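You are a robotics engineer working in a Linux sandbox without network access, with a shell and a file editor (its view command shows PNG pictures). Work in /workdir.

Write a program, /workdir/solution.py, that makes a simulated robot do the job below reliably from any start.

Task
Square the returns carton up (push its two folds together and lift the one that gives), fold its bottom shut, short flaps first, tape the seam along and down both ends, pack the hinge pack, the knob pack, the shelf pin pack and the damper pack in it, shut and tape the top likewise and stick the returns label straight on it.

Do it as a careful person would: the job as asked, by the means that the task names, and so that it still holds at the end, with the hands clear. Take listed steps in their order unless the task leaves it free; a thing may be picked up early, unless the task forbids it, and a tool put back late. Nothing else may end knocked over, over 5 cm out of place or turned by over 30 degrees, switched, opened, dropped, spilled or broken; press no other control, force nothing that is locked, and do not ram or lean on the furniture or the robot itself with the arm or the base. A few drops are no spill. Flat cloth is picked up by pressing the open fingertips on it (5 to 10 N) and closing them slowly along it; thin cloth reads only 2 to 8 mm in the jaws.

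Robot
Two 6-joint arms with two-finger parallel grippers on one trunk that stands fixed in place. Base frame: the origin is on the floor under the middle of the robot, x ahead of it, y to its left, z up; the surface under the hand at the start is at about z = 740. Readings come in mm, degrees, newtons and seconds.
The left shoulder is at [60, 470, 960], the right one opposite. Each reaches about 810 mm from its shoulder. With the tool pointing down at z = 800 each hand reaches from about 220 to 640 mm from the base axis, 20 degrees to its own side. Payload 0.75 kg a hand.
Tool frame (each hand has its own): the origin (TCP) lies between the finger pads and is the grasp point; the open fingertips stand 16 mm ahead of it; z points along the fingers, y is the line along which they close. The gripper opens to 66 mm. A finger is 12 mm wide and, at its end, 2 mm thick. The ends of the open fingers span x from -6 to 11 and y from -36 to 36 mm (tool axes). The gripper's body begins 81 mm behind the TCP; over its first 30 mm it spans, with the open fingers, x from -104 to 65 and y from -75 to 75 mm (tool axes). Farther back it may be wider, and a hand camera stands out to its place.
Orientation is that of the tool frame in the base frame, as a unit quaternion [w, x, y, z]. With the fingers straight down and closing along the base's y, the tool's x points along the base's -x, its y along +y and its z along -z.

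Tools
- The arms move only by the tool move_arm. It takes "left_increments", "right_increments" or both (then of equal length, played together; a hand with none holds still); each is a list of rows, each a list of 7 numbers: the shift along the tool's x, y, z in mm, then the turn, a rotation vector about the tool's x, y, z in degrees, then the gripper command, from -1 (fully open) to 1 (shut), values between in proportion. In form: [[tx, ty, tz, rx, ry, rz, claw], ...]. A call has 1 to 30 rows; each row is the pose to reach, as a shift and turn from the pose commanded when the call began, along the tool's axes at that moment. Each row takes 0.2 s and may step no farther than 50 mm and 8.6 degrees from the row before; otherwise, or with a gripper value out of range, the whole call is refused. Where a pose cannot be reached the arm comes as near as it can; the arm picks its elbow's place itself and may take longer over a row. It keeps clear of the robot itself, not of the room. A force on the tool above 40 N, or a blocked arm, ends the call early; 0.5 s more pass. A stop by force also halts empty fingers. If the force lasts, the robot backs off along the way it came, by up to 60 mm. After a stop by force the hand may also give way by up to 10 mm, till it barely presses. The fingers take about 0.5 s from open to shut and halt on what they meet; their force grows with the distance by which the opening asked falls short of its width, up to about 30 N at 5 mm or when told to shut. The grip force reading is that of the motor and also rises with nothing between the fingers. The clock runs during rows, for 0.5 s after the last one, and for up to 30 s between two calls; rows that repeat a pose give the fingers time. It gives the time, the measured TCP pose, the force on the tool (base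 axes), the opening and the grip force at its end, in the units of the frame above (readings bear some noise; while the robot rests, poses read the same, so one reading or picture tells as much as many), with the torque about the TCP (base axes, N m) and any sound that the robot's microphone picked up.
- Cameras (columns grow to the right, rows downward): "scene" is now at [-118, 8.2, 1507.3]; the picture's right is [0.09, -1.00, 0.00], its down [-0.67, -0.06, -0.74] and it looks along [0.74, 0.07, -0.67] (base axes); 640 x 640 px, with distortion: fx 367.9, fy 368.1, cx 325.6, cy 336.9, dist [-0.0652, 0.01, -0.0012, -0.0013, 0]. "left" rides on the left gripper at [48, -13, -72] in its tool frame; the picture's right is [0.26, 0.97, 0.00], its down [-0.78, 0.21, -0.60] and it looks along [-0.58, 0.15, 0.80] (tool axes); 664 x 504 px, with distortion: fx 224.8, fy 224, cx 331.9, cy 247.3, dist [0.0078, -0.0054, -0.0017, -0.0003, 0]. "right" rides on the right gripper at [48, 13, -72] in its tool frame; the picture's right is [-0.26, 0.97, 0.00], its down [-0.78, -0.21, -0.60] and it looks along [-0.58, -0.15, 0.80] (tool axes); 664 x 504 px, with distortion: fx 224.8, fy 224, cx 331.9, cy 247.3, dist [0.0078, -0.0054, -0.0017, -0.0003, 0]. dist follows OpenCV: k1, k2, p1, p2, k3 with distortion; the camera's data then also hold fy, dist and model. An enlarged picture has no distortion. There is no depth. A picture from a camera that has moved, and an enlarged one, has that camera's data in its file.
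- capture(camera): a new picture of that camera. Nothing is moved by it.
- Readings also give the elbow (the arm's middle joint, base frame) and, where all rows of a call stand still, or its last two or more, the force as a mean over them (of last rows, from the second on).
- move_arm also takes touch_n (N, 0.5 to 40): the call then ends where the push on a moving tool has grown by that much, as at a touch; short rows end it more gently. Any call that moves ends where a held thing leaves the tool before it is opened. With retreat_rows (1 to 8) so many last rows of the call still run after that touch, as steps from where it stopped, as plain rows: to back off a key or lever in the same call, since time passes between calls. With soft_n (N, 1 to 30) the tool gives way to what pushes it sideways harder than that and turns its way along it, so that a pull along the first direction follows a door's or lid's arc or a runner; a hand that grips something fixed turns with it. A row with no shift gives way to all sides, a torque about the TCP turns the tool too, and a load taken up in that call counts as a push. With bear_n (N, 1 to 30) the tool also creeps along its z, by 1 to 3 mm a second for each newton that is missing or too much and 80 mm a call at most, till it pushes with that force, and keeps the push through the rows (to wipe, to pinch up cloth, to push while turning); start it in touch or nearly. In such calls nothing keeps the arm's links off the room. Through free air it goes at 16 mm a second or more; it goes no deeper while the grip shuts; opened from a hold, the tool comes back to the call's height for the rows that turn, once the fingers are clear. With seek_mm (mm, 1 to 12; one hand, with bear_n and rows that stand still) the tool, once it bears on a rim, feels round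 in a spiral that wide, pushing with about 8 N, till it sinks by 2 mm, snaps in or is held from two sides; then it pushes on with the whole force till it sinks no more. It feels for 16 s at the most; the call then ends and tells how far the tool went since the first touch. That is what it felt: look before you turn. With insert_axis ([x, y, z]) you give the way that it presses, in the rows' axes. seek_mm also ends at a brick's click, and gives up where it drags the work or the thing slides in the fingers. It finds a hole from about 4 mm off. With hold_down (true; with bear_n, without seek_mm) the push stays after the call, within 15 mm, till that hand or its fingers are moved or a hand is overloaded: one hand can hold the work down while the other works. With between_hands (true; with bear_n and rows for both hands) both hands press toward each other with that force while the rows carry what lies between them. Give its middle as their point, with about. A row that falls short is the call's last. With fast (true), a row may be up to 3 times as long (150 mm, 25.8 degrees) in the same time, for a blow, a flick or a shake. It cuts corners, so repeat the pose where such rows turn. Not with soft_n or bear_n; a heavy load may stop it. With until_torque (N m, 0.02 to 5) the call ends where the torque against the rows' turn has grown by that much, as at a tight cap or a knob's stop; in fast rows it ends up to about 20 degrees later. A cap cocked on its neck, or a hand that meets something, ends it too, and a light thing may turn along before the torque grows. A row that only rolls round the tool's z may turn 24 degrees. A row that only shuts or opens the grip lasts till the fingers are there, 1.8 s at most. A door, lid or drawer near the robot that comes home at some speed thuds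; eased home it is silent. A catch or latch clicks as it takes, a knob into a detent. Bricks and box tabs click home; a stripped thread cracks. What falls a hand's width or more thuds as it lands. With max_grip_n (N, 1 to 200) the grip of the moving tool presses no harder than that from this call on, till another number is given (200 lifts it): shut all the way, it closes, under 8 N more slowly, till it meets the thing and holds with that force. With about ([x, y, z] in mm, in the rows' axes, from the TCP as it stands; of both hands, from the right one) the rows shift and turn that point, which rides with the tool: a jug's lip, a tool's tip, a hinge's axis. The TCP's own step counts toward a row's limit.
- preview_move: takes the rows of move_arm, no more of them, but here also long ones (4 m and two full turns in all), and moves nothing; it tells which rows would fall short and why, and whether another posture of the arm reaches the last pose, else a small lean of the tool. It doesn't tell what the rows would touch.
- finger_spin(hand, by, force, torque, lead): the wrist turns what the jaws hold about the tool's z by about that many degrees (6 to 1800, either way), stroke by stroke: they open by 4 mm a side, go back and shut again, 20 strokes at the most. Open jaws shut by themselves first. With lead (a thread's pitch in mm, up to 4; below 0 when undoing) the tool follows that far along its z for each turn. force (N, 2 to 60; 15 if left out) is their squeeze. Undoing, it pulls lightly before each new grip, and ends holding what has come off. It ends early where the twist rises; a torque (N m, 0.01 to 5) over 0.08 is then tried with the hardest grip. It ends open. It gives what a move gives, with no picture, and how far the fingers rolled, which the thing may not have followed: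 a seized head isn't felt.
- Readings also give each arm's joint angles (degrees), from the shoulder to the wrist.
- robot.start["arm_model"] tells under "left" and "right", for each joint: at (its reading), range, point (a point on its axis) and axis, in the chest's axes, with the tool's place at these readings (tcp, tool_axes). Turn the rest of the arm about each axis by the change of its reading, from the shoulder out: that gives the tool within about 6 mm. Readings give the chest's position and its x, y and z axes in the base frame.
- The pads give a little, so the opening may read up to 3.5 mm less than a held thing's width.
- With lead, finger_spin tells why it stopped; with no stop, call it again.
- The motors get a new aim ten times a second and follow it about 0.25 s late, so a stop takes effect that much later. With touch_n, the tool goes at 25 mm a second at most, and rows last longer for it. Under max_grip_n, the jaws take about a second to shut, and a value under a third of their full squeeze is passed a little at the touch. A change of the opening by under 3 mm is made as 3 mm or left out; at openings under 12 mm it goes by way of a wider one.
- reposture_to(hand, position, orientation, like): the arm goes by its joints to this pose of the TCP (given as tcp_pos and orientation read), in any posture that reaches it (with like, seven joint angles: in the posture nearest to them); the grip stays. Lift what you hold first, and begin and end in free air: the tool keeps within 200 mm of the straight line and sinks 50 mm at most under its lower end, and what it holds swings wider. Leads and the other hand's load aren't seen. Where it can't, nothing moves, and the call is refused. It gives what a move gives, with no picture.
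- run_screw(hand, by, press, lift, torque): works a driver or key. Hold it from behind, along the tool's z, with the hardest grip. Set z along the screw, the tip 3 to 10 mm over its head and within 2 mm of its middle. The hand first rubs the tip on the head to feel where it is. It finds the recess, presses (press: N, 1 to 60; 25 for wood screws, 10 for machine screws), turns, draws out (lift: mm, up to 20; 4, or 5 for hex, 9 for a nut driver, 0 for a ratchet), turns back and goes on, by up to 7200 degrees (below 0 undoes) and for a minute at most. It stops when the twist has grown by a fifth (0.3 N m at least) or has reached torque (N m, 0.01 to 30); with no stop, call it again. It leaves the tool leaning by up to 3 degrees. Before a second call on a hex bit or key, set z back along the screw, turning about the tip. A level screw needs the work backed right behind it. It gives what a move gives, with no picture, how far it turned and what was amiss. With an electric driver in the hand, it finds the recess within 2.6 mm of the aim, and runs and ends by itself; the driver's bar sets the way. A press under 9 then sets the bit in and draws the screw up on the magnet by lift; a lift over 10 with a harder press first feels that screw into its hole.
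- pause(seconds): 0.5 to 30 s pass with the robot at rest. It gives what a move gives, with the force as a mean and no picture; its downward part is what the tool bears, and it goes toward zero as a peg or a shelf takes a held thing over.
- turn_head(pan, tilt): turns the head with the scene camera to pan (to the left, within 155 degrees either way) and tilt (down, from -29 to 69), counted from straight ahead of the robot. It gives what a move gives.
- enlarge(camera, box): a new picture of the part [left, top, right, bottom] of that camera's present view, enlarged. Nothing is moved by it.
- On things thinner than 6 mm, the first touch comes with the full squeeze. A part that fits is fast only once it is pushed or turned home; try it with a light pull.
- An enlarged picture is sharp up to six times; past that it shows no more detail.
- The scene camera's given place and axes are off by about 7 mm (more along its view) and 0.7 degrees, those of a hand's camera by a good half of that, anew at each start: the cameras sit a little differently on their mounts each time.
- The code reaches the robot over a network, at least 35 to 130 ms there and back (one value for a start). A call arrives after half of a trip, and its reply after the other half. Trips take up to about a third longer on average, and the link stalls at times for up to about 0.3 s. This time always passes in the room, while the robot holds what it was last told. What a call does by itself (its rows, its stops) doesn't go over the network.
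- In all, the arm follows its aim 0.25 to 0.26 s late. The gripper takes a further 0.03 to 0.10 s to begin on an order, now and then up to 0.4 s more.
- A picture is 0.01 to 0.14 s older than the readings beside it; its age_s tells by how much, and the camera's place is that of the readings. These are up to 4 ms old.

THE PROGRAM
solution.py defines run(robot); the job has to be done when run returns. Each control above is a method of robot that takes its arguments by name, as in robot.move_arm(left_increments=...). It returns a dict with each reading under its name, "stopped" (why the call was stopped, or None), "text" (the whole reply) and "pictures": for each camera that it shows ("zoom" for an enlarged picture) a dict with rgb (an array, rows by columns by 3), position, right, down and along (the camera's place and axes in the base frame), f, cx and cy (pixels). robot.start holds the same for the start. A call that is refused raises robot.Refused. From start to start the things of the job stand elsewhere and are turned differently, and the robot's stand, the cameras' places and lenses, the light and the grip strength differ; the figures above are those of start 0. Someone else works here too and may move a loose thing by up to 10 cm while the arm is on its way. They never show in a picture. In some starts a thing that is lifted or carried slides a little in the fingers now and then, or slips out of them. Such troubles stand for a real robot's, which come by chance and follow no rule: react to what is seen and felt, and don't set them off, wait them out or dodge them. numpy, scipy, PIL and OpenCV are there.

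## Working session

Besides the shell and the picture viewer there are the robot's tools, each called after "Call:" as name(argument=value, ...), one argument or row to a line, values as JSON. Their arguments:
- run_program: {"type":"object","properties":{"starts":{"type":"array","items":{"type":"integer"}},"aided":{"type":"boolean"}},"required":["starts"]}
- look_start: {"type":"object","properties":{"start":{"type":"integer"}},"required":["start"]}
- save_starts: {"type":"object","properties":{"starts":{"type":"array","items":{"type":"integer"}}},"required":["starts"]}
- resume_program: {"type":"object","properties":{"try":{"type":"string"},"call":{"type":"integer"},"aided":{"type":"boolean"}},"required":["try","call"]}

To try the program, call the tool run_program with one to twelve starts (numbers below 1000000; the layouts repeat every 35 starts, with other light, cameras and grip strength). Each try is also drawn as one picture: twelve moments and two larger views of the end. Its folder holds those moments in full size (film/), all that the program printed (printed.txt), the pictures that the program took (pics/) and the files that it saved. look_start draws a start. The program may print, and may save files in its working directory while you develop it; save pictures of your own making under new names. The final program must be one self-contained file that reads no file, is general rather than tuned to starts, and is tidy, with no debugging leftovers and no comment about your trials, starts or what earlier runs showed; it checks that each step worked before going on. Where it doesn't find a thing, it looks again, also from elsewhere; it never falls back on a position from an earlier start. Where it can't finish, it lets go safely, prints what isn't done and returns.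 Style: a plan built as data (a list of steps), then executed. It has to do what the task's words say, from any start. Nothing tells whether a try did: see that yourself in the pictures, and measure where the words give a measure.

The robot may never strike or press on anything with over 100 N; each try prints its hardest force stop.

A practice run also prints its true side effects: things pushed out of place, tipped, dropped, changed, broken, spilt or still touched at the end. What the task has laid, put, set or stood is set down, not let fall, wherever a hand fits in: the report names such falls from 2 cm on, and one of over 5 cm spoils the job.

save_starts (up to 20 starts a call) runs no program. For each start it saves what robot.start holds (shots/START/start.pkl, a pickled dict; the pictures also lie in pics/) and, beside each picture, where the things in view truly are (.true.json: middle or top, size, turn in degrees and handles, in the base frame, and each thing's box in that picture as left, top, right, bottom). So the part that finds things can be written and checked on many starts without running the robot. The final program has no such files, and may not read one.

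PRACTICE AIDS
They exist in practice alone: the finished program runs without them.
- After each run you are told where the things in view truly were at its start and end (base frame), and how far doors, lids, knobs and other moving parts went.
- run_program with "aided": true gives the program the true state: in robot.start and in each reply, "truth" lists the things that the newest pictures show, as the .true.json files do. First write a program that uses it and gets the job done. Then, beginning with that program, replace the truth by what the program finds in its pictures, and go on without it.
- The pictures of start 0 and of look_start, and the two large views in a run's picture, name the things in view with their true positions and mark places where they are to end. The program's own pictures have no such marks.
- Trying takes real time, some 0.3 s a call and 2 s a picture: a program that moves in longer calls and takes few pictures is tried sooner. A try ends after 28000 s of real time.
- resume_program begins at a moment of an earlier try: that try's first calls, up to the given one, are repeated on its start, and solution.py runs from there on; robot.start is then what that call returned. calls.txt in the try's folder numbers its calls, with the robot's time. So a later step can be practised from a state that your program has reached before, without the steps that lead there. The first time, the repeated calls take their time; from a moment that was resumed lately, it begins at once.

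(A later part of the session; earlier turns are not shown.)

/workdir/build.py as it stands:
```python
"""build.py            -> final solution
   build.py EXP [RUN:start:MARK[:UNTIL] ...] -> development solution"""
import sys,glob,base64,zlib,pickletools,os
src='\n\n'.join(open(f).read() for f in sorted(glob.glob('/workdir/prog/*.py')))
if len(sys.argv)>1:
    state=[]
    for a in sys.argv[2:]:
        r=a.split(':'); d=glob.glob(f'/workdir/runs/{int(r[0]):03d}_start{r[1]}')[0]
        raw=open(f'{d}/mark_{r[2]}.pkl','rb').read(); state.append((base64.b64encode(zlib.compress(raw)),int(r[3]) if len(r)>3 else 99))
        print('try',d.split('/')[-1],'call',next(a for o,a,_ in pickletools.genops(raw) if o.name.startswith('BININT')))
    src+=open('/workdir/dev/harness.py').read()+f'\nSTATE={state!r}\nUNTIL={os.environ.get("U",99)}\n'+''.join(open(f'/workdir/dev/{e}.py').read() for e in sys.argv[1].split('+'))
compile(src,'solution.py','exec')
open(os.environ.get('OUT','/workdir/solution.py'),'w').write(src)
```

Call:
resume_program(
  try="119_start343",
  call=245,
  aided=true,
)

```text
start 343: the program ran to its end; ended at 1242 s after 348 calls; force stops 0; side effects: none; picture: runs/131_start343/film.png
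truly, at the start (base frame, mm): returns carton middle [381.0, -181.0, 742.0], turned -98.0 degrees; hinge pack middle [318.0, 40.0, 759.0], turned -96.0 degrees; returns carton inside top [337.0, -175.0, 828.0], turned -98.0 degrees; knob pack middle [310.0, 256.0, 758.0], turned -170.0 degrees; shelf pin pack middle [402.0, 102.0, 755.0], turned 119.0 degrees; damper pack middle [421.0, 275.0, 756.0], turned 84.0 degrees; returns label middle [545.0, 149.0, 815.0], turned -90.0 degrees; label feeder middle [571.0, 149.0, 777.0], turned -90.0 degrees; returns carton left bottom flap middle [297.0, -135.0, 749.0], turned to 0.0 degrees (shut 90.0, open 0.0); returns carton front bottom flap middle [288.0, -169.0, 742.0], turned to 0.0 degrees (shut 90.0, open 0.0); returns carton left wall middle [386.0, -146.0, 749.0], turned to 2.0 degrees (shut 90.0, open 0.0); returns carton left top flap middle [475.0, -158.0, 749.0], turned to 0.0 degrees (shut 90.0, open 0.0); returns carton back bottom flap middle [266.0, -337.0, 752.0], turned to 0.0 degrees (shut 90.0, open 0.0); returns carton front top flap middle [474.0, -194.0, 742.0], turned to 0.0 degrees (shut 90.0, open 0.0); returns carton back wall middle [359.0, -350.0, 752.0], turned to 178.0 degrees (shut 90.0, open 0.0); returns carton back top flap middle [452.0, -362.0, 752.0], turned to 0.0 degrees (shut 90.0, open 0.0)
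truly, at the end (base frame, mm): returns carton middle [339.0, -209.0, 876.0], turned -35.0 degrees; hinge pack middle [344.0, 182.0, 759.0], turned -180.0 degrees; returns carton inside top [389.0, -137.0, 921.0], turned -35.0 degrees; knob pack middle [307.0, 291.0, 758.0], turned -169.0 degrees; shelf pin pack middle [510.0, 300.0, 755.0], turned -90.0 degrees; damper pack middle [421.0, 275.0, 756.0], turned 84.0 degrees; returns label middle [545.0, 149.0, 815.0], turned -90.0 degrees; returns carton front bottom flap middle [364.0, -173.0, 927.0], turned to 90.2 degrees (shut 90.0, open 0.0); returns carton right bottom flap middle [457.0, -183.0, 923.0], turned to 90.0 degrees (shut 90.0, open 0.0); red tape gun middle [414.0, -578.0, 769.0], turned 10.0 degrees; returns carton right wall middle [492.0, -209.0, 876.0], turned to 87.7 degrees (shut 90.0, open 0.0); returns carton back bottom flap middle [419.0, -105.0, 927.0], turned to 90.3 degrees (shut 90.0, open 0.0); returns carton left bottom flap middle [326.0, -96.0, 923.0], turned to 90.0 degrees (shut 90.0, open 0.0); returns carton front top flap middle [340.0, -208.0, 783.0], turned to 0.9 degrees (shut 90.0, open 0.0); returns carton right top flap middle [492.0, -209.0, 787.0], turned to -0.0 degrees (shut 90.0, open 0.0)
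truly, parts that move: returns carton left bottom flap turns from 90 (shut) to 0 (open) degrees: 0 at the start, 0 to 90 on the way, 90 at the end; returns carton front bottom flap turns from 90 (shut) to 0 (open) degrees: 0 at the start, 0 to 90.2 on the way, 90.2 at the end; returns carton left wall turns from 90 (shut) to 0 (open) degrees: 2 at the start, 2 to 87.7 on the way, 87.7 at the end; returns carton left top flap turns from 90 (shut) to 0 (open) degrees: 0 at the start, 0 to 0 on the way, -0 at the end; returns carton back bottom flap turns from 90 (shut) to 0 (open) degrees: 0 at the start, 0 to 90.3 on the way, 90.3 at the end; returns carton front top flap turns from 90 (shut) to 0 (open) degrees: 0 at the start, 0 to 0.9 on the way, 0.9 at the end; returns carton back wall turns from 90 (shut) to 0 (open) degrees: 178 at the start, 92.3 to 178 on the way, 92.3 at the end; returns carton back top flap turns from 90 (shut) to 0 (open) degrees: 0 at the start, 0 to 0.2 on the way, 0.2 at the end
```

```bash
cd /workdir && cp old/solution_125.py solution.py; grep -v -E "near tape gun|w 66.0" runs/131_start343/log.txt | awk '{k=$0; sub(/#[0-9]+/,"",k); if(k!=p)print; p=k}' | cut -c1-150 | tail -n +7 | head -100
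```

```text
   #253 TRUE [488.0, -760.0, 786.0] 38.0 90 [[416.0, -816.0, 758.0]]
   seen after 1 490,-755,786 418,-812,758 [0.1 1.  0. ]
   #256 TRUE [488.0, -760.0, 786.0] 38.0 90 [[416.0, -816.0, 758.0]]
   seen after 1 490,-755,786 418,-812,758 [0.1 1.  0. ]
   #257 TRUE [488.0, -760.0, 786.0] 38.0 90 [[416.0, -816.0, 758.0]]
   w 49.6 F [0.4, -0.7, -0.8] 
   #266 TRUE [424.0, -640.0, 780.0] 44.0 20 [[369.0, -717.0, 770.0]]
   w 65.6 F [2.0, 1.5, -5.8] 
   #269 TRUE [411.0, -616.0, 769.0] 48.0 0 [[361.0, -697.0, 769.0]]
  #272 tape gun (544,-541,48) err(1.0,3.5,0.1)
  #274 tape gun (543,-541,48) err(0.4,3.1,0.1)
  #282 hold [-2.5  0.4 -0.3] [ 0.6  1.9 -0.2] w 21.8 err [0.5 3.  0.1] [ 0.3  3.  -0.6]
stand (280, 460, -600, np.float64(50.34980860328119))
  #285 hold [-2.3  0.4 -1.6] [ 0.5  1.4 -0. ] w 21.8 err [ 0.9  1.7 -2.6] [ 1.5  2.9 -2.2]
stand (280, 460, -600, np.float64(50.30563754037814))
   #292 TRUE [427.0, -621.0, 789.0] 85.0 90 [[420.0, -714.0, 772.0]]
   seen after 1 427,-618,789 420,-711,772 [ 0.4 -0.9  0. ]
   #331 TRUE [427.0, -621.0, 789.0] 85.0 90 [[420.0, -714.0, 772.0]]
   seen after 0 428,-620,789 422,-714,772 [ 0.4 -0.9  0. ]
   #333 TRUE [427.0, -621.0, 789.0] 85.0 90 [[420.0, -714.0, 772.0]]
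   w 53.6 F [-5.8, -1.1, -0.3] 
   #343 TRUE [493.0, -613.0, 783.0] 157.0 20 [[585.0, -635.0, 776.0]]
   w 65.6 F [-7.0, -2.8, 2.4] 
   #346 TRUE [504.0, -567.0, 769.0] 150.0 0 [[594.0, -599.0, 769.0]]
  #349 tape gun (408,-452,150) err(1.1,0.8,0.2)
  #352 feel right 0.7
  #356 tape gun (356,-519,149) err(0.5,1.8,0.2)
LYING (356,-519,149)
  #357 tape gun (356,-520,149) err(0.4,1.7,0.2)
  #359 tape gun (353,-519,149) err(-2.3,2.5,0.0)
  #367 hold [-2.   0.4  1.4] [ 0.8  1.2 -0. ] w 21.8 err [-0.7  0.6 -0.2] [ 0.1  0.7 -0.7]
stand (160, 460, -600, np.float64(3.622849057219355))
  #371 hold [-2.1  1.4 -2.9] [ 0.2  0.7 -0.3] w 21.8 err [ 2.8  0.3 -3.1] [ 2.2 -1.9 -3.1]
stand (160, 460, -600, np.float64(2.8340732399004764))
   #379 TRUE [459.0, -600.0, 827.0] -27.0 90 [[415.0, -578.0, 908.0]]
   seen after 23 463,-599,827 417,-576,907 [-0.7 -0.7  0. ]
   #439 TRUE [459.0, -600.0, 827.0] -27.0 90 [[415.0, -578.0, 908.0]]
   seen after 0 468,-601,827 423,-579,907 [-0.7 -0.7  0. ]
   w 65.8 F [0.7, -0.6, 2.2] 
   #441 TRUE [459.0, -600.0, 827.0] -27.0 90 [[415.0, -578.0, 908.0]]
   w 65.8 F [1.4, -0.2, 2.5] 
   #443 TRUE [459.0, -600.0, 827.0] -27.0 90 [[415.0, -578.0, 908.0]]
   w 65.8 F [-1.9, 0.0, 2.0] 
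   #445 TRUE [459.0, -600.0, 827.0] -27.0 90 [[415.0, -578.0, 908.0]]
   w 65.8 F [2.8, 0.3, 2.7] 
   #447 TRUE [459.0, -600.0, 827.0] -27.0 90 [[415.0, -578.0, 908.0]]
   w 53.6 F [-6.3, 0.0, -0.9] 
   #451 TRUE [488.0, -628.0, 809.0] 167.0 35 [[571.0, -632.0, 855.0]]
   w 65.6 F [-7.2, -1.9, 1.9] 
   #454 TRUE [511.0, -611.0, 769.0] 157.0 0 [[604.0, -631.0, 769.0]]
  #457 tape gun (401,-509,158) err(0.6,0.9,0.5)
  #460 feel right 0.6
  #464 tape gun (338,-535,163) err(0.6,-0.0,0.5)
LYING (338,-535,163)
  #465 tape gun (338,-535,163) err(0.5,-0.0,0.5)
  #467 tape gun (335,-536,164) err(-2.0,-0.9,0.5)
  #475 hold [-2.6  0.5 -0.7] [0.5 0.8 0. ] w 21.8 err [-0.6  0.7 -0.9] [ 0.1  0.6 -2. ]
stand (260, 460, -600, np.float64(2.8194035689917882))
  #478 hold [-2.9  0.5 -1.4] [ 0.2  1.  -0.1] w 21.8 err [ 1.   2.8 -3.5] [ 1.5  3.2 -2.9]
stand (260, 460, -600, np.float64(1.947638022725755))
   #485 TRUE [462.0, -543.0, 827.0] 65.0 90 [[441.0, -587.0, 908.0]]
   seen after 1 461,-540,827 442,-587,907 [-0.7 -0.7  0. ]
   #523 TRUE [462.0, -543.0, 827.0] 65.0 90 [[441.0, -587.0, 908.0]]
   seen after 0 465,-530,827 444,-576,907 [-0.7 -0.7  0. ]
   #525 TRUE [462.0, -543.0, 827.0] 65.0 90 [[441.0, -587.0, 908.0]]
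   w 54.8 F [-7.5, -0.6, 1.9] 
   #535 TRUE [503.0, -631.0, 795.0] 159.0 19 [[593.0, -648.0, 821.0]]
   w 65.6 F [-7.0, -2.2, 2.7] 
   #538 TRUE [519.0, -590.0, 769.0] 161.0 0 [[613.0, -604.0, 769.0]]
  #542 tape gun (403,-494,161) err(2.0,2.3,-0.0)
  #545 feel right 0.7
  #549 tape gun (323,-561,178) err(1.0,-0.9,0.8)
LYING (323,-561,178)
  #550 carton (392,-138,-34) c88 [90,90,89,90] err(0.2,1.7,0.3) c88 [90,90,90,90]
  #554 tape gun (323,-561,178) err(0.9,-1.1,0.8)
  #556 tape gun (321,-562,178) err(-0.9,-2.4,1.0)
  #558 tape gun (323,-561,178) err(1.0,-1.1,0.8)
  #560 tape gun (321,-562,178) err(-1.4,-2.6,1.0)
  #568 hold [-2.3  0.4  0.8] [0.9 0.5 0. ] w 21.8 err [-0.4  0.4 -0.8] [ 0.5  0.7 -2.2]
  #586 tape gun (565,-597,11) err(2.5,5.2,0.8)
  #589 tape gun (564,-597,11) err(1.7,6.1,1.0)
OK True
   #589 TRUE [414.0, -578.0, 769.0] 10.0 0 [[326.0, -612.0, 769.0]]
```

```bash
cd /workdir && python3 build.py && awk 'length>120' solution.py | wc -l; grep -n -i -E "open\(|trial|start [0-9]|debug|TODO|earlier|truth|pickle" solution.py; python3 -m pyflakes solution.py 2>&1 | head -3; python3 dry.py 0 5 19 28 2>&1 | cut -c1-140; sed -n '/^def stances/,/^def see_gun(/p' solution.py
```

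```text
0
python3.13: No module named pyflakes
0 c6d1 END #467 t1294
5 c8d4 END #513 t1426
19 c7d1 4:swing stand11.0; END #481 t1352
28 c6d1 END #468 t1300
def stances(view, near):
    """The gun in each of the ways it can stand, fitted about at this pose, after how well that suits the view."""
    for looks in STANDING_GUN:
        rest, shape = looks["rest"], looks["shape"]
        guess = Pose((near @ ROLL_AT) * (1, 1, 0), turn((near.yaw - rest.yaw) * Z)) @ rest
        gun = guess.slid(fit_outlines(lambda x: [(view, moved(guess.slid(x), shape), "warm")], (20, 20, 10))[0])
        yield view.agreement(moved(gun, shape), "warm") * looks["sign"](view, gun), gun


def find_standing_gun(job, last=None, *views):
    for view in chain(views, job.views(GUN_SPACE, 640)):
        hints = filter(None, [last] + [find_on_table(view, **looks) for looks in STANDING_GUN])
        fits = {score: gun for hint in hints for score, gun in stances(view, hint) if score > .78}
        if fits:
            job.rig.obstacles["tape gun"] = bulk("tape gun", fits[max(fits)])
            return fits[max(fits)]
    raise Trouble("the tape gun is nowhere to be seen")


def tipping(gun, choice):
    """The right hand's way: over a standing gun, on to its roll, with it into the open, over, and clear again."""
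    flip, heading, tilt, lean = choice
    roll, side = gun @ ROLL_AT, turn(heading * Z) @ gun.R[:, 2]
    up = turn(gun.yaw * Z) @ turn(-lean * gun.R[2, 0] * Y) @ Z  # away from the end that is raised
    shift = (GUN_SPACE + 60 * side - roll) * (1, 1, 0) + 5 * Z
    grasp = placing(GRIP_POINT, roll + 32 * up - 2 * gun.R[:, 2], axes(-up, y=flip * gun.R[:, 2]))
    turns = [grasp.swung(share * heading * Z, roll) + shift for share in (0, .5, 1)]
    tilts = [turns[-1].swung(share * tilt * np.cross(side, Z), GUN_SPACE + 31 * side) for share in (.3, .65, 1)]
    return [grasp + 90 * Z, grasp, *turns, *tilts, tilts[-1] @ Pose(-90 * Z)]


def lay_gun_flat(job):
    """Takes a gun that has come to stand on a narrow side by the roll, and lays it on its plate again."""
    rig, gun, expected = job.rig, find_standing_gun(job), None
    choices = in_order(lambda flip, heading, tilt, lean: abs(heading) - 20 * tilt + lean,
                       (1, -1), range(-180, 181, 30), (70, 55), (32, 50))
    for _ in range(4):
        way = tipping(gun, roomiest(rig, choices, partial(tipping, gun))[0])
        rig.travel("right", way[0], way[1:], opening=OPEN)
        if expected and norm(gun @ ROLL_AT - expected @ ROLL_AT) < 12:
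            break
        expected, gun = gun, find_standing_gun(job, gun, rig.look("right"))
    else:
        raise Trouble("the tape gun is not where it seems to be")
    for height in (33, 22, 11, 0):
        rig.move(speed=60, dwell=1, right=way[1] + height * Z)
        if rig.right.pose.p[2] - rig.right.target.p[2] > 7:
            raise Trouble("the fingers have come down on the tape gun")
    rig.grip(right=0)
    if rig.width("right") < 40:
        raise Trouble("the right hand has missed the tape gun's roll")
    rig.move(speed=80, right=way[2:-1])
    rig.grip(right=OPEN)
    rig.move(speed=40, right=way[-1])


def free_gun(job):
    """Finds the gun; where its handle cannot be gripped, the fingertips first slide it into the open by its roll."""
    rig = job.rig
    for _ in range(4):
        rig.travel("right", REST)
        try:
            gun = job.find("tape gun")
        except Trouble:
            lay_gun_flat(job)
            continue
        if best_hold(rig, gun)[1] > 3:
            return gun
        top = gun @ (ROLL_AT + 24 * Z)
        shift = max(((GUN_SPACE - nearer * X - top) * (1, 1, 0) for nearer in (0, 40)),
                    key=lambda shift: best_hold(rig, gun + shift)[1])
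        heading = angle_of(*(top - rig.right.shoulder)[:2])
        touches = [placing(TIP, top, turn((heading + aside) * Z) @ leaning(lean))
                   for lean in (0, 15, -15, 25, 35, 45, 50) for aside in (0, 35, -35)]
        ways = [(touch, touch + shift * min(length / norm(shift), 1)) for length in (120, 50) for touch in touches]
        drag(rig, 44, 9, right=roomiest(rig, ways, lambda way: [way[0] + 50 * Z, *way, way[1] + 60 * Z])[0])
    raise Trouble("the tape gun's handle cannot be got at")


def see_gun(job):
```

Call:
run_program(
  starts=[361,362,363,364,365,367,370,372,373,376,377,379],
)

```text
start 361: the program ran to its end; ended at 1273 s after 564 calls; force stops 0; side effects: none; picture: runs/132_start361/film.png
truly, at the start (base frame, mm): returns carton middle [379.0, -227.0, 742.0], turned -64.0 degrees; hinge pack middle [405.0, 9.0, 759.0], turned -138.0 degrees; returns carton inside top [339.0, -246.0, 828.0], turned -64.0 degrees; knob pack middle [401.0, 157.0, 758.0], turned -152.0 degrees; shelf pin pack middle [516.0, -5.0, 755.0], turned -99.0 degrees; damper pack middle [578.0, -130.0, 756.0], turned -52.0 degrees; returns label middle [598.0, 37.0, 815.0], turned -89.0 degrees; returns carton back wall middle [453.0, -380.0, 752.0], turned to 178.0 degrees (shut 90.0, open 0.0); returns carton back bottom flap middle [369.0, -421.0, 752.0], turned to 0.0 degrees (shut 90.0, open 0.0); returns carton back top flap middle [537.0, -338.0, 752.0], turned to 0.0 degrees (shut 90.0, open 0.0); returns carton left wall middle [363.0, -195.0, 749.0], turned to 2.0 degrees (shut 90.0, open 0.0); returns carton front bottom flap middle [294.0, -268.0, 742.0], turned to 0.0 degrees (shut 90.0, open 0.0); returns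 carton left bottom flap middle [282.0, -235.0, 749.0], turned to 0.0 degrees (shut 90.0, open 0.0); returns carton front top flap middle [463.0, -186.0, 742.0], turned to 0.0 degrees (shut 90.0, open 0.0); returns carton left top flap middle [444.0, -156.0, 749.0], turned to 0.0 degrees (shut 90.0, open 0.0); label feeder middle [624.0, 38.0, 777.0], turned -89.0 degrees
truly, at the end (base frame, mm): returns carton middle [447.0, -64.0, 792.0], turned -35.0 degrees; returns label middle [425.0, -103.0, 845.0], turned -124.0 degrees; returns carton back top flap middle [378.0, -175.0, 843.0], turned to 90.2 degrees (shut 90.0, open 0.0); returns carton right top flap middle [464.0, -184.0, 839.0], turned to 90.0 degrees (shut 90.0, open 0.0); returns carton back wall middle [353.0, -211.0, 792.0], turned to 92.3 degrees (shut 90.0, open 0.0); red tape gun middle [468.0, -678.0, 769.0], turned 10.0 degrees; returns carton right wall middle [500.0, -207.0, 792.0], turned to 87.7 degrees (shut 90.0, open 0.0)
truly, parts that move: returns carton back wall turns from 90 (shut) to 0 (open) degrees: 178 at the start, 61.4 to 178 on the way, 92.3 at the end; returns carton back bottom flap turns from 90 (shut) to 0 (open) degrees: 0 at the start, -0.5 to 90.3 on the way, 90 at the end; returns carton back top flap turns from 90 (shut) to 0 (open) degrees: 0 at the start, -2.5 to 90.3 on the way, 90.2 at the end; returns carton left wall turns from 90 (shut) to 0 (open) degrees: 2 at the start, 2 to 118.6 on the way, 87.7 at the end; returns carton front bottom flap turns from 90 (shut) to 0 (open) degrees: 0 at the start, -0.3 to 90.3 on the way, 90 at the end; returns carton left bottom flap turns from 90 (shut) to 0 (open) degrees: 0 at the start, 0 to 103.2 on the way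, 89.7 at the end; returns carton front top flap turns from 90 (shut) to 0 (open) degrees: 0 at the start, 0 to 90.3 on the way, 90.3 at the end; returns carton left top flap turns from 90 (shut) to 0 (open) degrees: 0 at the start, 0 to 104.5 on the way, 90 at the end
Done.

start 362: the program ran to its end; ended at 1132 s after 518 calls; force stops 0; side effects: none; picture: runs/132_start362/film.png
truly, at the start (base frame, mm): returns carton middle [400.0, -165.0, 742.0], turned -90.0 degrees; hinge pack middle [295.0, 40.0, 759.0], turned -91.0 degrees; returns carton inside top [355.0, -165.0, 828.0], turned -90.0 degrees; knob pack middle [351.0, 221.0, 758.0], turned 0.0 degrees; shelf pin pack middle [591.0, -42.0, 755.0], turned 61.0 degrees; damper pack middle [476.0, 210.0, 756.0], turned 116.0 degrees; returns label middle [545.0, 80.0, 815.0], turned -90.0 degrees; returns carton back bottom flap middle [306.0, -335.0, 752.0], turned to 0.0 degrees (shut 90.0, open 0.0); returns carton back wall middle [400.0, -335.0, 752.0], turned to 178.0 degrees (shut 90.0, open 0.0); returns carton front bottom flap middle [306.0, -165.0, 742.0], turned to 0.0 degrees (shut 90.0, open 0.0); returns carton left bottom flap middle [310.0, -130.0, 749.0], turned to 0.0 degrees (shut 90.0, open 0.0); returns carton left wall middle [400.0, -130.0, 749.0], turned to 2.0 degrees (shut 90.0, open 0.0); returns carton back top flap middle [494.0, -335.0, 752.0], turned to 0.0 degrees (shut 90.0, open 0.0); returns carton front top flap middle [494.0, -165.0, 742.0], turned to 0.0 degrees (shut 90.0, open 0.0); returns carton left top flap middle [490.0, -130.0, 749.0], turned to 0.0 degrees (shut 90.0, open 0.0); label feeder middle [571.0, 80.0, 777.0],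 turned -90.0 degrees
truly, at the end (base frame, mm): returns carton middle [446.0, -68.0, 792.0], turned -34.0 degrees; returns label middle [424.0, -107.0, 845.0], turned -123.0 degrees; red tape gun middle [418.0, -627.0, 769.0], turned 10.0 degrees; returns carton back top flap middle [379.0, -180.0, 843.0], turned to 90.1 degrees (shut 90.0, open 0.0); returns carton right top flap middle [465.0, -188.0, 839.0], turned to 90.0 degrees (shut 90.0, open 0.0); returns carton back wall middle [355.0, -216.0, 792.0], turned to 92.3 degrees (shut 90.0, open 0.0); returns carton right wall middle [502.0, -210.0, 792.0], turned to 87.7 degrees (shut 90.0, open 0.0)
truly, parts that move: returns carton back bottom flap turns from 90 (shut) to 0 (open) degrees: 0 at the start, 0 to 90.3 on the way, 90 at the end; returns carton back wall turns from 90 (shut) to 0 (open) degrees: 178 at the start, 61.4 to 178 on the way, 92.3 at the end; returns carton front bottom flap turns from 90 (shut) to 0 (open) degrees: 0 at the start, 0 to 90.3 on the way, 90 at the end; returns carton left bottom flap turns from 90 (shut) to 0 (open) degrees: 0 at the start, 0 to 103.5 on the way, 89.7 at the end; returns carton left wall turns from 90 (shut) to 0 (open) degrees: 2 at the start, 2 to 118.6 on the way, 87.7 at the end; returns carton back top flap turns from 90 (shut) to 0 (open) degrees: 0 at the start, -1.7 to 90.3 on the way, 90.1 at the end; returns carton front top flap turns from 90 (shut) to 0 (open) degrees: 0 at the start, -0.6 to 90.3 on the way, 90.3 at the end; returns carton left top flap turns from 90 (shut) to 0 (open) degrees: 0 at the start, 0 to 104.4 on the way, 90 at the end
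Done.

start 363: the program ran to its end; ended at 1130 s after 510 calls; force stops 0; side effects: none; picture: runs/132_start363/film.png
truly, at the start (base frame, mm): hinge pack middle [321.0, 13.0, 759.0], turned -86.0 degrees; returns carton inside top [442.0, -117.0, 828.0], turned -99.0 degrees; knob pack middle [350.0, 191.0, 758.0], turned -166.0 degrees; shelf pin pack middle [440.0, 84.0, 755.0], turned -26.0 degrees; damper pack middle [477.0, 260.0, 756.0], turned 0.0 degrees; returns label middle [602.0, 153.0, 815.0], turned -96.0 degrees; returns carton left bottom flap middle [403.0, -75.0, 749.0], turned to 0.0 degrees (shut 90.0, open 0.0); returns carton front bottom flap middle [393.0, -109.0, 742.0], turned to 0.0 degrees (shut 90.0, open 0.0); returns carton back bottom flap middle [367.0, -277.0, 752.0], turned to 0.0 degrees (shut 90.0, open 0.0); returns carton left wall middle [492.0, -89.0, 749.0], turned to 2.0 degrees (shut 90.0, open 0.0); returns carton back wall middle [460.0, -292.0, 752.0], turned to 178.0 degrees (shut 90.0, open 0.0); returns carton left top flap middle [580.0, -103.0, 749.0], turned to 0.0 degrees (shut 90.0, open 0.0); returns carton front top flap middle [579.0, -138.0, 742.0], turned to 0.0 degrees (shut 90.0, open 0.0); returns carton back top flap middle [553.0, -306.0, 752.0], turned to 0.0 degrees (shut 90.0, open 0.0); label feeder middle [628.0, 150.0, 777.0], turned -96.0 degrees
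truly, at the end (base frame, mm): returns carton middle [444.0, -71.0, 792.0], turned -35.0 degrees; returns label middle [421.0, -109.0, 845.0], turned -124.0 degrees; red tape gun middle [469.0, -576.0, 769.0], turned 10.0 degrees; returns carton back top flap middle [375.0, -182.0, 843.0], turned to 90.1 degrees (shut 90.0, open 0.0); returns carton right top flap middle [461.0, -191.0, 839.0], turned to 90.0 degrees (shut 90.0, open 0.0); returns carton back wall middle [350.0, -217.0, 792.0], turned to 92.3 degrees (shut 90.0, open 0.0); returns carton right wall middle [497.0, -214.0, 792.0], turned to 87.7 degrees (shut 90.0, open 0.0)
truly, parts that move: returns carton left bottom flap turns from 90 (shut) to 0 (open) degrees: 0 at the start, 0 to 103.7 on the way, 89.7 at the end; returns carton front bottom flap turns from 90 (shut) to 0 (open) degrees: 0 at the start, -1.1 to 90.3 on the way, 90 at the end; returns carton back bottom flap turns from 90 (shut) to 0 (open) degrees: 0 at the start, -1.4 to 90.3 on the way, 90 at the end; returns carton left wall turns from 90 (shut) to 0 (open) degrees: 2 at the start, 2 to 117.7 on the way, 87.7 at the end; returns carton back wall turns from 90 (shut) to 0 (open) degrees: 178 at the start, 62.3 to 178 on the way, 92.3 at the end; returns carton left top flap turns from 90 (shut) to 0 (open) degrees: 0 at the start, 0 to 104.1 on the way, 90 at the end; returns carton front top flap turns from 90 (shut) to 0 (open) degrees: 0 at the start, 0 to 90.3 on the way, 90.3 at the end; returns carton back top flap turns from 90 (shut) to 0 (open) degrees: 0 at the start, -1.9 to 90.3 on the way, 90.1 at the end
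Done.

start 364: the program ran to its end; ended at 1090 s after 494 calls; force stops 0; side effects: none; picture: runs/132_start364/film.png
truly, at the start (base frame, mm): returns carton middle [400.0, -115.0, 742.0], turned -90.0 degrees; hinge pack middle [270.0, 161.0, 759.0], turned -75.0 degrees; returns carton inside top [355.0, -115.0, 828.0], turned -90.0 degrees; knob pack middle [466.0, 259.0, 758.0], turned 76.0 degrees; shelf pin pack middle [359.0, 46.0, 755.0], turned 170.0 degrees; damper pack middle [374.0, 211.0, 756.0], turned -47.0 degrees; returns label middle [545.0, 130.0, 815.0], turned -90.0 degrees; returns carton left wall middle [400.0, -80.0, 749.0], turned to 2.0 degrees (shut 90.0, open 0.0); returns carton left bottom flap middle [310.0, -80.0, 749.0], turned to 0.0 degrees (shut 90.0, open 0.0); returns carton front bottom flap middle [306.0, -115.0, 742.0], turned to 0.0 degrees (shut 90.0, open 0.0); returns carton left top flap middle [490.0, -80.0, 749.0], turned to 0.0 degrees (shut 90.0, open 0.0); returns carton front top flap middle [494.0, -115.0, 742.0], turned to 0.0 degrees (shut 90.0, open 0.0); returns carton back wall middle [400.0, -285.0, 752.0], turned to 178.0 degrees (shut 90.0, open 0.0); returns carton back bottom flap middle [306.0, -285.0, 752.0], turned to 0.0 degrees (shut 90.0, open 0.0); returns carton back top flap middle [494.0, -285.0, 752.0], turned to 0.0 degrees (shut 90.0, open 0.0); label feeder middle [571.0, 130.0, 777.0], turned -90.0 degrees
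truly, at the end (base frame, mm): returns carton middle [442.0, -70.0, 792.0], turned -34.0 degrees; returns label middle [421.0, -110.0, 845.0], turned -123.0 degrees; red tape gun middle [419.0, -576.0, 769.0], turned 10.0 degrees; returns carton back top flap middle [375.0, -182.0, 843.0], turned to 90.2 degrees (shut 90.0, open 0.0); returns carton right top flap middle [462.0, -189.0, 839.0], turned to 90.0 degrees (shut 90.0, open 0.0); returns carton back wall middle [352.0, -218.0, 792.0], turned to 92.3 degrees (shut 90.0, open 0.0); returns carton right wall middle [498.0, -211.0, 792.0], turned to 87.7 degrees (shut 90.0, open 0.0)
truly, parts that move: returns carton left wall turns from 90 (shut) to 0 (open) degrees: 2 at the start, 2 to 118.6 on the way, 87.7 at the end; returns carton left bottom flap turns from 90 (shut) to 0 (open) degrees: 0 at the start, 0 to 105.8 on the way, 89.7 at the end; returns carton front bottom flap turns from 90 (shut) to 0 (open) degrees: 0 at the start, -1.5 to 90.3 on the way, 90 at the end; returns carton left top flap turns from 90 (shut) to 0 (open) degrees: 0 at the start, 0 to 104.2 on the way, 90 at the end; returns carton front top flap turns from 90 (shut) to 0 (open) degrees: 0 at the start, 0 to 90.3 on the way, 90.3 at the end; returns carton back wall turns from 90 (shut) to 0 (open) degrees: 178 at the start, 61.4 to 178 on the way, 92.3 at the end; returns carton back bottom flap turns from 90 (shut) to 0 (open) degrees: 0 at the start, -1.5 to 90.3 on the way, 90 at the end; returns carton back top flap turns from 90 (shut) to 0 (open) degrees: 0 at the start, -1.9 to 90.3 on the way, 90.2 at the end
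fold the far long flap of the top over them: a move ended early (stopped in row 10 (left hand): the held thing left the tool; the commanded pose is now the measured one)
Done.

start 365: the program ran to its end; ended at 1248 s after 547 calls; force stops 0; side effects: none; picture: runs/132_start365/film.png
truly, at the start (base frame, mm): returns carton middle [383.0, -265.0, 742.0], turned -78.0 degrees; hinge pack middle [298.0, 24.0, 759.0], turned 43.0 degrees; returns carton inside top [340.0, -274.0, 828.0], turned -78.0 degrees; knob pack middle [320.0, 229.0, 758.0], turned 104.0 degrees; shelf pin pack middle [486.0, -63.0, 755.0], turned -124.0 degrees; damper pack middle [478.0, 41.0, 756.0], turned -57.0 degrees; returns label middle [580.0, 35.0, 815.0], turned -90.0 degrees; returns carton front bottom flap middle [291.0, -285.0, 742.0], turned to 0.0 degrees (shut 90.0, open 0.0); returns carton left bottom flap middle [288.0, -250.0, 749.0], turned to 0.0 degrees (shut 90.0, open 0.0); returns carton back bottom flap middle [328.0, -451.0, 752.0], turned to 0.0 degrees (shut 90.0, open 0.0); returns carton left wall middle [375.0, -230.0, 749.0], turned to 2.0 degrees (shut 90.0, open 0.0); returns carton back wall middle [420.0, -430.0, 752.0], turned to 178.0 degrees (shut 90.0, open 0.0); returns carton left top flap middle [463.0, -211.0, 749.0], turned to 0.0 degrees (shut 90.0, open 0.0); returns carton front top flap middle [475.0, -244.0, 742.0], turned to 0.0 degrees (shut 90.0, open 0.0); returns carton back top flap middle [511.0, -410.0, 752.0], turned to 0.0 degrees (shut 90.0, open 0.0); label feeder middle [606.0, 35.0, 777.0], turned -90.0 degrees
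truly, at the end (base frame, mm): returns carton middle [446.0, -69.0, 792.0], turned -35.0 degrees; returns label middle [426.0, -106.0, 845.0], turned -123.0 degrees; returns carton back top flap middle [376.0, -179.0, 843.0], turned to 90.2 degrees (shut 90.0, open 0.0); returns carton right top flap middle [462.0, -189.0, 839.0], turned to 90.0 degrees (shut 90.0, open 0.0); red tape gun middle [419.0, -676.0, 769.0], turned 10.0 degrees; returns carton back wall middle [351.0, -215.0, 792.0], turned to 92.3 degrees (shut 90.0, open 0.0); returns carton right wall middle [498.0, -213.0, 792.0], turned to 87.7 degrees (shut 90.0, open 0.0)
truly, parts that move: returns carton front bottom flap turns from 90 (shut) to 0 (open) degrees: 0 at the start, -0.8 to 90.3 on the way, 90 at the end; returns carton left bottom flap turns from 90 (shut) to 0 (open) degrees: 0 at the start, 0 to 104 on the way, 89.7 at the end; returns carton back bottom flap turns from 90 (shut) to 0 (open) degrees: 0 at the start, -1.1 to 90.3 on the way, 90 at the end; returns carton left wall turns from 90 (shut) to 0 (open) degrees: 2 at the start, 2 to 118.2 on the way, 87.7 at the end; returns carton back wall turns from 90 (shut) to 0 (open) degrees: 178 at the start, 61.8 to 178 on the way, 92.3 at the end; returns carton left top flap turns from 90 (shut) to 0 (open) degrees: 0 at the start, 0 to 104.4 on the way, 90 at the end; returns carton front top flap turns from 90 (shut) to 0 (open) degrees: 0 at the start, 0 to 90.3 on the way, 90.3 at the end; returns carton back top flap turns from 90 (shut) to 0 (open) degrees: 0 at the start, -1.8 to 90.3 on the way, 90.2 at the end
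Done.

start 367: the program ran to its end; ended at 1143 s after 517 calls; force stops 0; side effects: none; picture: runs/132_start367/film.png
truly, at the start (base frame, mm): returns carton middle [443.0, -255.0, 742.0], turned -86.0 degrees; hinge pack middle [374.0, 34.0, 759.0], turned -102.0 degrees; returns carton inside top [399.0, -259.0, 828.0], turned -86.0 degrees; knob pack middle [332.0, 242.0, 758.0], turned -101.0 degrees; shelf pin pack middle [494.0, -69.0, 755.0], turned -160.0 degrees; damper pack middle [466.0, 185.0, 756.0], turned 137.0 degrees; returns label middle [539.0, 64.0, 815.0], turned -94.0 degrees; returns carton left wall middle [441.0, -220.0, 749.0], turned to 2.0 degrees (shut 90.0, open 0.0); returns carton left bottom flap middle [351.0, -227.0, 749.0], turned to 0.0 degrees (shut 90.0, open 0.0); returns carton front bottom flap middle [350.0, -262.0, 742.0], turned to 0.0 degrees (shut 90.0, open 0.0); returns carton left top flap middle [530.0, -214.0, 749.0], turned to 0.0 degrees (shut 90.0, open 0.0); returns carton front top flap middle [537.0, -248.0, 742.0], turned to 0.0 degrees (shut 90.0, open 0.0); returns carton back wall middle [456.0, -425.0, 752.0], turned to 178.0 degrees (shut 90.0, open 0.0); returns carton back bottom flap middle [362.0, -432.0, 752.0], turned to 0.0 degrees (shut 90.0, open 0.0); returns carton back top flap middle [550.0, -418.0, 752.0], turned to 0.0 degrees (shut 90.0, open 0.0); carton leaflet middle [776.0, -195.0, 873.0], turned -99.0 degrees
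truly, at the end (base frame, mm): returns carton middle [433.0, -63.0, 792.0], turned -34.0 degrees; returns label middle [412.0, -102.0, 845.0], turned -122.0 degrees; red tape gun middle [421.0, -628.0, 769.0], turned 10.0 degrees; returns carton back top flap middle [367.0, -175.0, 843.0], turned to 90.2 degrees (shut 90.0, open 0.0); returns carton right top flap middle [453.0, -182.0, 839.0], turned to 90.0 degrees (shut 90.0, open 0.0); returns carton back wall middle [343.0, -211.0, 792.0], turned to 92.3 degrees (shut 90.0, open 0.0); returns carton right wall middle [489.0, -204.0, 792.0], turned to 87.7 degrees (shut 90.0, open 0.0)
truly, parts that move: returns carton left wall turns from 90 (shut) to 0 (open) degrees: 2 at the start, 2 to 118.5 on the way, 87.7 at the end; returns carton left bottom flap turns from 90 (shut) to 0 (open) degrees: 0 at the start, 0 to 103.3 on the way, 89.7 at the end; returns carton front bottom flap turns from 90 (shut) to 0 (open) degrees: 0 at the start, -1.3 to 90.3 on the way, 90 at the end; returns carton left top flap turns from 90 (shut) to 0 (open) degrees: 0 at the start, 0 to 104.6 on the way, 90 at the end; returns carton front top flap turns from 90 (shut) to 0 (open) degrees: 0 at the start, 0 to 90.3 on the way, 90.3 at the end; returns carton back wall turns from 90 (shut) to 0 (open) degrees: 178 at the start, 61.5 to 178 on the way, 92.3 at the end; returns carton back bottom flap turns from 90 (shut) to 0 (open) degrees: 0 at the start, -1.5 to 90.3 on the way, 90 at the end; returns carton back top flap turns from 90 (shut) to 0 (open) degrees: 0 at the start, -2.1 to 90.3 on the way, 90.2 at the end
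Done.

start 370: the program ran to its end; ended at 1139 s after 521 calls; force stops 0; side effects: none; picture: runs/132_start370/film.png
truly, at the start (base frame, mm): returns carton middle [371.0, -180.0, 742.0], turned -76.0 degrees; hinge pack middle [352.0, 13.0, 759.0], turned 86.0 degrees; returns carton inside top [327.0, -191.0, 828.0], turned -76.0 degrees; knob pack middle [385.0, 140.0, 758.0], turned -179.0 degrees; shelf pin pack middle [465.0, 53.0, 755.0], turned -97.0 degrees; damper pack middle [517.0, 197.0, 756.0], turned 100.0 degrees; returns label middle [614.0, 41.0, 815.0], turned -119.0 degrees; returns carton left wall middle [362.0, -146.0, 749.0], turned to 2.0 degrees (shut 90.0, open 0.0); returns carton left bottom flap middle [275.0, -167.0, 749.0], turned to 0.0 degrees (shut 90.0, open 0.0); returns carton front bottom flap middle [279.0, -202.0, 742.0], turned to 0.0 degrees (shut 90.0, open 0.0); returns carton left top flap middle [449.0, -124.0, 749.0], turned to 0.0 degrees (shut 90.0, open 0.0); returns carton front top flap middle [462.0, -157.0, 742.0], turned to 0.0 degrees (shut 90.0, open 0.0); returns carton back wall middle [412.0, -345.0, 752.0], turned to 178.0 degrees (shut 90.0, open 0.0); returns carton back bottom flap middle [321.0, -367.0, 752.0], turned to 0.0 degrees (shut 90.0, open 0.0); returns carton back top flap middle [503.0, -322.0, 752.0], turned to 0.0 degrees (shut 90.0, open 0.0); label feeder middle [636.0, 28.0, 777.0], turned -119.0 degrees
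truly, at the end (base frame, mm): returns carton middle [446.0, -67.0, 792.0], turned -35.0 degrees; returns label middle [423.0, -106.0, 845.0], turned -125.0 degrees; returns carton back top flap middle [376.0, -178.0, 843.0], turned to 90.2 degrees (shut 90.0, open 0.0); returns carton right top flap middle [462.0, -187.0, 839.0], turned to 90.0 degrees (shut 90.0, open 0.0); returns carton back wall middle [351.0, -213.0, 792.0], turned to 92.3 degrees (shut 90.0, open 0.0); red tape gun middle [476.0, -677.0, 769.0], turned 10.0 degrees; returns carton right wall middle [498.0, -210.0, 792.0], turned to 87.7 degrees (shut 90.0, open 0.0)
truly, parts that move: returns carton left wall turns from 90 (shut) to 0 (open) degrees: 2 at the start, 2 to 118 on the way, 87.7 at the end; returns carton left bottom flap turns from 90 (shut) to 0 (open) degrees: 0 at the start, -0.1 to 103.4 on the way, 89.7 at the end; returns carton front bottom flap turns from 90 (shut) to 0 (open) degrees: 0 at the start, -0.6 to 90.3 on the way, 90 at the end; returns carton left top flap turns from 90 (shut) to 0 (open) degrees: 0 at the start, 0 to 104.6 on the way, 90 at the end; returns carton front top flap turns from 90 (shut) to 0 (open) degrees: 0 at the start, 0 to 90.3 on the way, 90.3 at the end; returns carton back wall turns from 90 (shut) to 0 (open) degrees: 178 at the start, 62 to 178 on the way, 92.3 at the end; returns carton back bottom flap turns from 90 (shut) to 0 (open) degrees: 0 at the start, -0.7 to 90.3 on the way, 90 at the end; returns carton back top flap turns from 90 (shut) to 0 (open) degrees: 0 at the start, -1.5 to 90.3 on the way, 90.2 at the end
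Done.

start 372: the program ran to its end; ended at 1186 s after 519 calls; force stops 0; side effects: none; picture: runs/132_start372/film.png
truly, at the start (base frame, mm): returns carton middle [346.0, -146.0, 742.0], turned -84.0 degrees; hinge pack middle [348.0, 95.0, 759.0], turned 25.0 degrees; returns carton inside top [302.0, -151.0, 828.0], turned -84.0 degrees; knob pack middle [345.0, 240.0, 758.0], turned 84.0 degrees; shelf pin pack middle [521.0, 0.0, 755.0], turned 69.0 degrees; damper pack middle [465.0, 197.0, 756.0], turned 36.0 degrees; returns label middle [636.0, 156.0, 815.0], turned -126.0 degrees; returns carton left wall middle [343.0, -112.0, 749.0], turned to 2.0 degrees (shut 90.0, open 0.0); returns carton left bottom flap middle [253.0, -121.0, 749.0], turned to 0.0 degrees (shut 90.0, open 0.0); returns carton front bottom flap middle [253.0, -156.0, 742.0], turned to 0.0 degrees (shut 90.0, open 0.0); returns carton left top flap middle [432.0, -102.0, 749.0], turned to 0.0 degrees (shut 90.0, open 0.0); returns carton front top flap middle [439.0, -137.0, 742.0], turned to 0.0 degrees (shut 90.0, open 0.0); returns carton back wall middle [363.0, -315.0, 752.0], turned to 178.0 degrees (shut 90.0, open 0.0); returns carton back bottom flap middle [270.0, -325.0, 752.0], turned to 0.0 degrees (shut 90.0, open 0.0); returns carton back top flap middle [457.0, -306.0, 752.0], turned to 0.0 degrees (shut 90.0, open 0.0); label feeder middle [657.0, 140.0, 777.0], turned -126.0 degrees
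truly, at the end (base frame, mm): returns carton middle [440.0, -65.0, 792.0], turned -34.0 degrees; returns label middle [417.0, -108.0, 845.0], turned -124.0 degrees; red tape gun middle [472.0, -577.0, 769.0], turned 10.0 degrees; returns carton back top flap middle [373.0, -177.0, 843.0], turned to 90.1 degrees (shut 90.0, open 0.0); returns carton right top flap middle [459.0, -184.0, 839.0], turned to 90.0 degrees (shut 90.0, open 0.0); returns carton back wall middle [349.0, -212.0, 792.0], turned to 92.3 degrees (shut 90.0, open 0.0); returns carton right wall middle [495.0, -207.0, 792.0], turned to 87.7 degrees (shut 90.0, open 0.0)
truly, parts that move: returns carton left wall turns from 90 (shut) to 0 (open) degrees: 2 at the start, 2 to 118.5 on the way, 87.7 at the end; returns carton left bottom flap turns from 90 (shut) to 0 (open) degrees: 0 at the start, 0 to 103.6 on the way, 89.7 at the end; returns carton front bottom flap turns from 90 (shut) to 0 (open) degrees: 0 at the start, -1.4 to 90.3 on the way, 90 at the end; returns carton left top flap turns from 90 (shut) to 0 (open) degrees: 0 at the start, 0 to 104.2 on the way, 90 at the end; returns carton front top flap turns from 90 (shut) to 0 (open) degrees: 0 at the start, 0 to 90.3 on the way, 90.3 at the end; returns carton back wall turns from 90 (shut) to 0 (open) degrees: 178 at the start, 61.5 to 178 on the way, 92.3 at the end; returns carton back bottom flap turns from 90 (shut) to 0 (open) degrees: 0 at the start, -1.3 to 90.3 on the way, 90 at the end; returns carton back top flap turns from 90 (shut) to 0 (open) degrees: 0 at the start, -1.3 to 90.3 on the way, 90.1 at the end
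Done.

start 373: the program ran to its end; ended at 1213 s after 529 calls; force stops 0; side effects: none; picture: runs/132_start373/film.png
truly, at the start (base frame, mm): returns carton middle [443.0, -195.0, 742.0], turned -105.0 degrees; hinge pack middle [326.0, 31.0, 759.0], turned -101.0 degrees; returns carton inside top [400.0, -183.0, 828.0], turned -105.0 degrees; knob pack middle [254.0, 218.0, 758.0], turned 4.0 degrees; shelf pin pack middle [414.0, 26.0, 755.0], turned 99.0 degrees; damper pack middle [342.0, 176.0, 756.0], turned -94.0 degrees; returns label middle [495.0, 80.0, 815.0], turned -90.0 degrees; returns carton left bottom flap middle [365.0, -137.0, 749.0], turned to 0.0 degrees (shut 90.0, open 0.0); returns carton front bottom flap middle [352.0, -170.0, 742.0], turned to 0.0 degrees (shut 90.0, open 0.0); returns carton left wall middle [452.0, -161.0, 749.0], turned to 2.0 degrees (shut 90.0, open 0.0); returns carton back bottom flap middle [307.0, -334.0, 752.0], turned to 0.0 degrees (shut 90.0, open 0.0); returns carton back wall middle [398.0, -359.0, 752.0], turned to 178.0 degrees (shut 90.0, open 0.0); returns carton left top flap middle [539.0, -185.0, 749.0], turned to 0.0 degrees (shut 90.0, open 0.0); returns carton front top flap middle [533.0, -219.0, 742.0], turned to 0.0 degrees (shut 90.0, open 0.0); label feeder middle [521.0, 80.0, 777.0], turned -90.0 degrees; returns carton back top flap middle [488.0, -383.0, 752.0], turned to 0.0 degrees (shut 90.0, open 0.0)
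truly, at the end (base frame, mm): returns carton middle [415.0, -68.0, 792.0], turned -35.0 degrees; returns label middle [395.0, -106.0, 845.0], turned -124.0 degrees; red tape gun middle [370.0, -627.0, 769.0], turned 10.0 degrees; returns carton back top flap middle [346.0, -178.0, 843.0], turned to 90.1 degrees (shut 90.0, open 0.0); returns carton right top flap middle [432.0, -187.0, 839.0], turned to 90.0 degrees (shut 90.0, open 0.0); returns carton back wall middle [321.0, -214.0, 792.0], turned to 92.3 degrees (shut 90.0, open 0.0); returns carton right wall middle [468.0, -210.0, 792.0], turned to 87.7 degrees (shut 90.0, open 0.0)
truly, parts that move: returns carton left bottom flap turns from 90 (shut) to 0 (open) degrees: 0 at the start, 0 to 103.6 on the way, 89.7 at the end; returns carton front bottom flap turns from 90 (shut) to 0 (open) degrees: 0 at the start, -1.5 to 90.3 on the way, 90 at the end; returns carton left wall turns from 90 (shut) to 0 (open) degrees: 2 at the start, 2 to 117.6 on the way, 87.7 at the end; returns carton back bottom flap turns from 90 (shut) to 0 (open) degrees: 0 at the start, -1.5 to 90.3 on the way, 90 at the end; returns carton back wall turns from 90 (shut) to 0 (open) degrees: 178 at the start, 62.4 to 178 on the way, 92.3 at the end; returns carton left top flap turns from 90 (shut) to 0 (open) degrees: 0 at the start, 0 to 104.1 on the way, 90 at the end; returns carton front top flap turns from 90 (shut) to 0 (open) degrees: 0 at the start, 0 to 90.3 on the way, 90.3 at the end; returns carton back top flap turns from 90 (shut) to 0 (open) degrees: 0 at the start, -1 to 90.3 on the way, 90.1 at the end
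Done.

start 376: the program ran to its end; ended at 1244 s after 564 calls; force stops 0; side effects: none; picture: runs/132_start376/film.png
truly, at the start (base frame, mm): returns carton middle [389.0, -148.0, 742.0], turned -78.0 degrees; hinge pack middle [260.0, 86.0, 759.0], turned -161.0 degrees; returns carton inside top [345.0, -157.0, 828.0], turned -78.0 degrees; knob pack middle [254.0, 245.0, 758.0], turned 4.0 degrees; shelf pin pack middle [380.0, 37.0, 755.0], turned 119.0 degrees; damper pack middle [364.0, 250.0, 756.0], turned 9.0 degrees; returns label middle [556.0, 18.0, 815.0], turned -76.0 degrees; returns carton left bottom flap middle [293.0, -132.0, 749.0], turned to 0.0 degrees (shut 90.0, open 0.0); returns carton front bottom flap middle [297.0, -167.0, 742.0], turned to 0.0 degrees (shut 90.0, open 0.0); returns carton left wall middle [382.0, -114.0, 749.0], turned to 2.0 degrees (shut 90.0, open 0.0); returns carton left top flap middle [470.0, -95.0, 749.0], turned to 0.0 degrees (shut 90.0, open 0.0); returns carton front top flap middle [481.0, -129.0, 742.0], turned to 0.0 degrees (shut 90.0, open 0.0); returns carton back bottom flap middle [331.0, -333.0, 752.0], turned to 0.0 degrees (shut 90.0, open 0.0); returns carton back wall middle [423.0, -314.0, 752.0], turned to 178.0 degrees (shut 90.0, open 0.0); returns carton back top flap middle [515.0, -295.0, 752.0], turned to 0.0 degrees (shut 90.0, open 0.0); label feeder middle [581.0, 24.0, 777.0], turned -76.0 degrees
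truly, at the end (base frame, mm): returns carton middle [445.0, -113.0, 792.0], turned -35.0 degrees; returns label middle [424.0, -153.0, 845.0], turned -124.0 degrees; returns carton back top flap middle [375.0, -223.0, 843.0], turned to 90.1 degrees (shut 90.0, open 0.0); returns carton right top flap middle [461.0, -232.0, 839.0], turned to 90.0 degrees (shut 90.0, open 0.0); red tape gun middle [370.0, -625.0, 769.0], turned 10.0 degrees; returns carton back wall middle [350.0, -258.0, 792.0], turned to 92.3 degrees (shut 90.0, open 0.0); returns carton right wall middle [497.0, -256.0, 792.0], turned to 87.7 degrees (shut 90.0, open 0.0); returns carton front top flap middle [420.0, -148.0, 843.0], turned to 90.3 degrees (shut 90.0, open 0.0); returns carton left top flap middle [334.0, -139.0, 839.0], turned to 90.0 degrees (shut 90.0, open 0.0)
truly, parts that move: returns carton left bottom flap turns from 90 (shut) to 0 (open) degrees: 0 at the start, 0 to 103.8 on the way, 89.7 at the end; returns carton front bottom flap turns from 90 (shut) to 0 (open) degrees: 0 at the start, -0.6 to 90.3 on the way, 90 at the end; returns carton left wall turns from 90 (shut) to 0 (open) degrees: 2 at the start, 2 to 116.9 on the way, 87.7 at the end; returns carton left top flap turns from 90 (shut) to 0 (open) degrees: 0 at the start, 0 to 104.3 on the way, 90 at the end; returns carton front top flap turns from 90 (shut) to 0 (open) degrees: 0 at the start, 0 to 90.3 on the way, 90.3 at the end; returns carton back bottom flap turns from 90 (shut) to 0 (open) degrees: 0 at the start, -0.6 to 90.3 on the way, 90 at the end; returns carton back wall turns from 90 (shut) to 0 (open) degrees: 178 at the start, 63.1 to 178 on the way, 92.3 at the end; returns carton back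 top flap turns from 90 (shut) to 0 (open) degrees: 0 at the start, -1.7 to 90.3 on the way, 90.1 at the end
make room for the carton: a move ended early (stopped in row 5 (left hand): the held thing left the tool; the commanded pose is now the measured one)
pack the hinge pack: a move ended early (stopped in row 5 (left hand): the held thing left the tool; the commanded pose is now the measured one)
Done.

start 377: the program ran to its end; ended at 1213 s after 571 calls; force stops 0; side effects: none; picture: runs/132_start377/film.png
truly, at the start (base frame, mm): returns carton middle [450.0, -165.0, 742.0], turned -90.0 degrees; hinge pack middle [341.0, 58.0, 759.0], turned 10.0 degrees; returns carton inside top [405.0, -165.0, 828.0], turned -90.0 degrees; knob pack middle [365.0, 248.0, 758.0], turned 156.0 degrees; shelf pin pack middle [478.0, 8.0, 755.0], turned 34.0 degrees; damper pack middle [466.0, 160.0, 756.0], turned 163.0 degrees; returns label middle [595.0, 80.0, 815.0], turned -90.0 degrees; returns carton front bottom flap middle [356.0, -165.0, 742.0], turned to 0.0 degrees (shut 90.0, open 0.0); returns carton left bottom flap middle [360.0, -130.0, 749.0], turned to 0.0 degrees (shut 90.0, open 0.0); returns carton back bottom flap middle [356.0, -335.0, 752.0], turned to 0.0 degrees (shut 90.0, open 0.0); returns carton left wall middle [450.0, -130.0, 749.0], turned to 2.0 degrees (shut 90.0, open 0.0); returns carton back wall middle [450.0, -335.0, 752.0], turned to 178.0 degrees (shut 90.0, open 0.0); returns carton left top flap middle [540.0, -130.0, 749.0], turned to 0.0 degrees (shut 90.0, open 0.0); returns carton front top flap middle [544.0, -165.0, 742.0], turned to 0.0 degrees (shut 90.0, open 0.0); returns carton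 back top flap middle [544.0, -335.0, 752.0], turned to 0.0 degrees (shut 90.0, open 0.0); label feeder middle [621.0, 80.0, 777.0], turned -90.0 degrees
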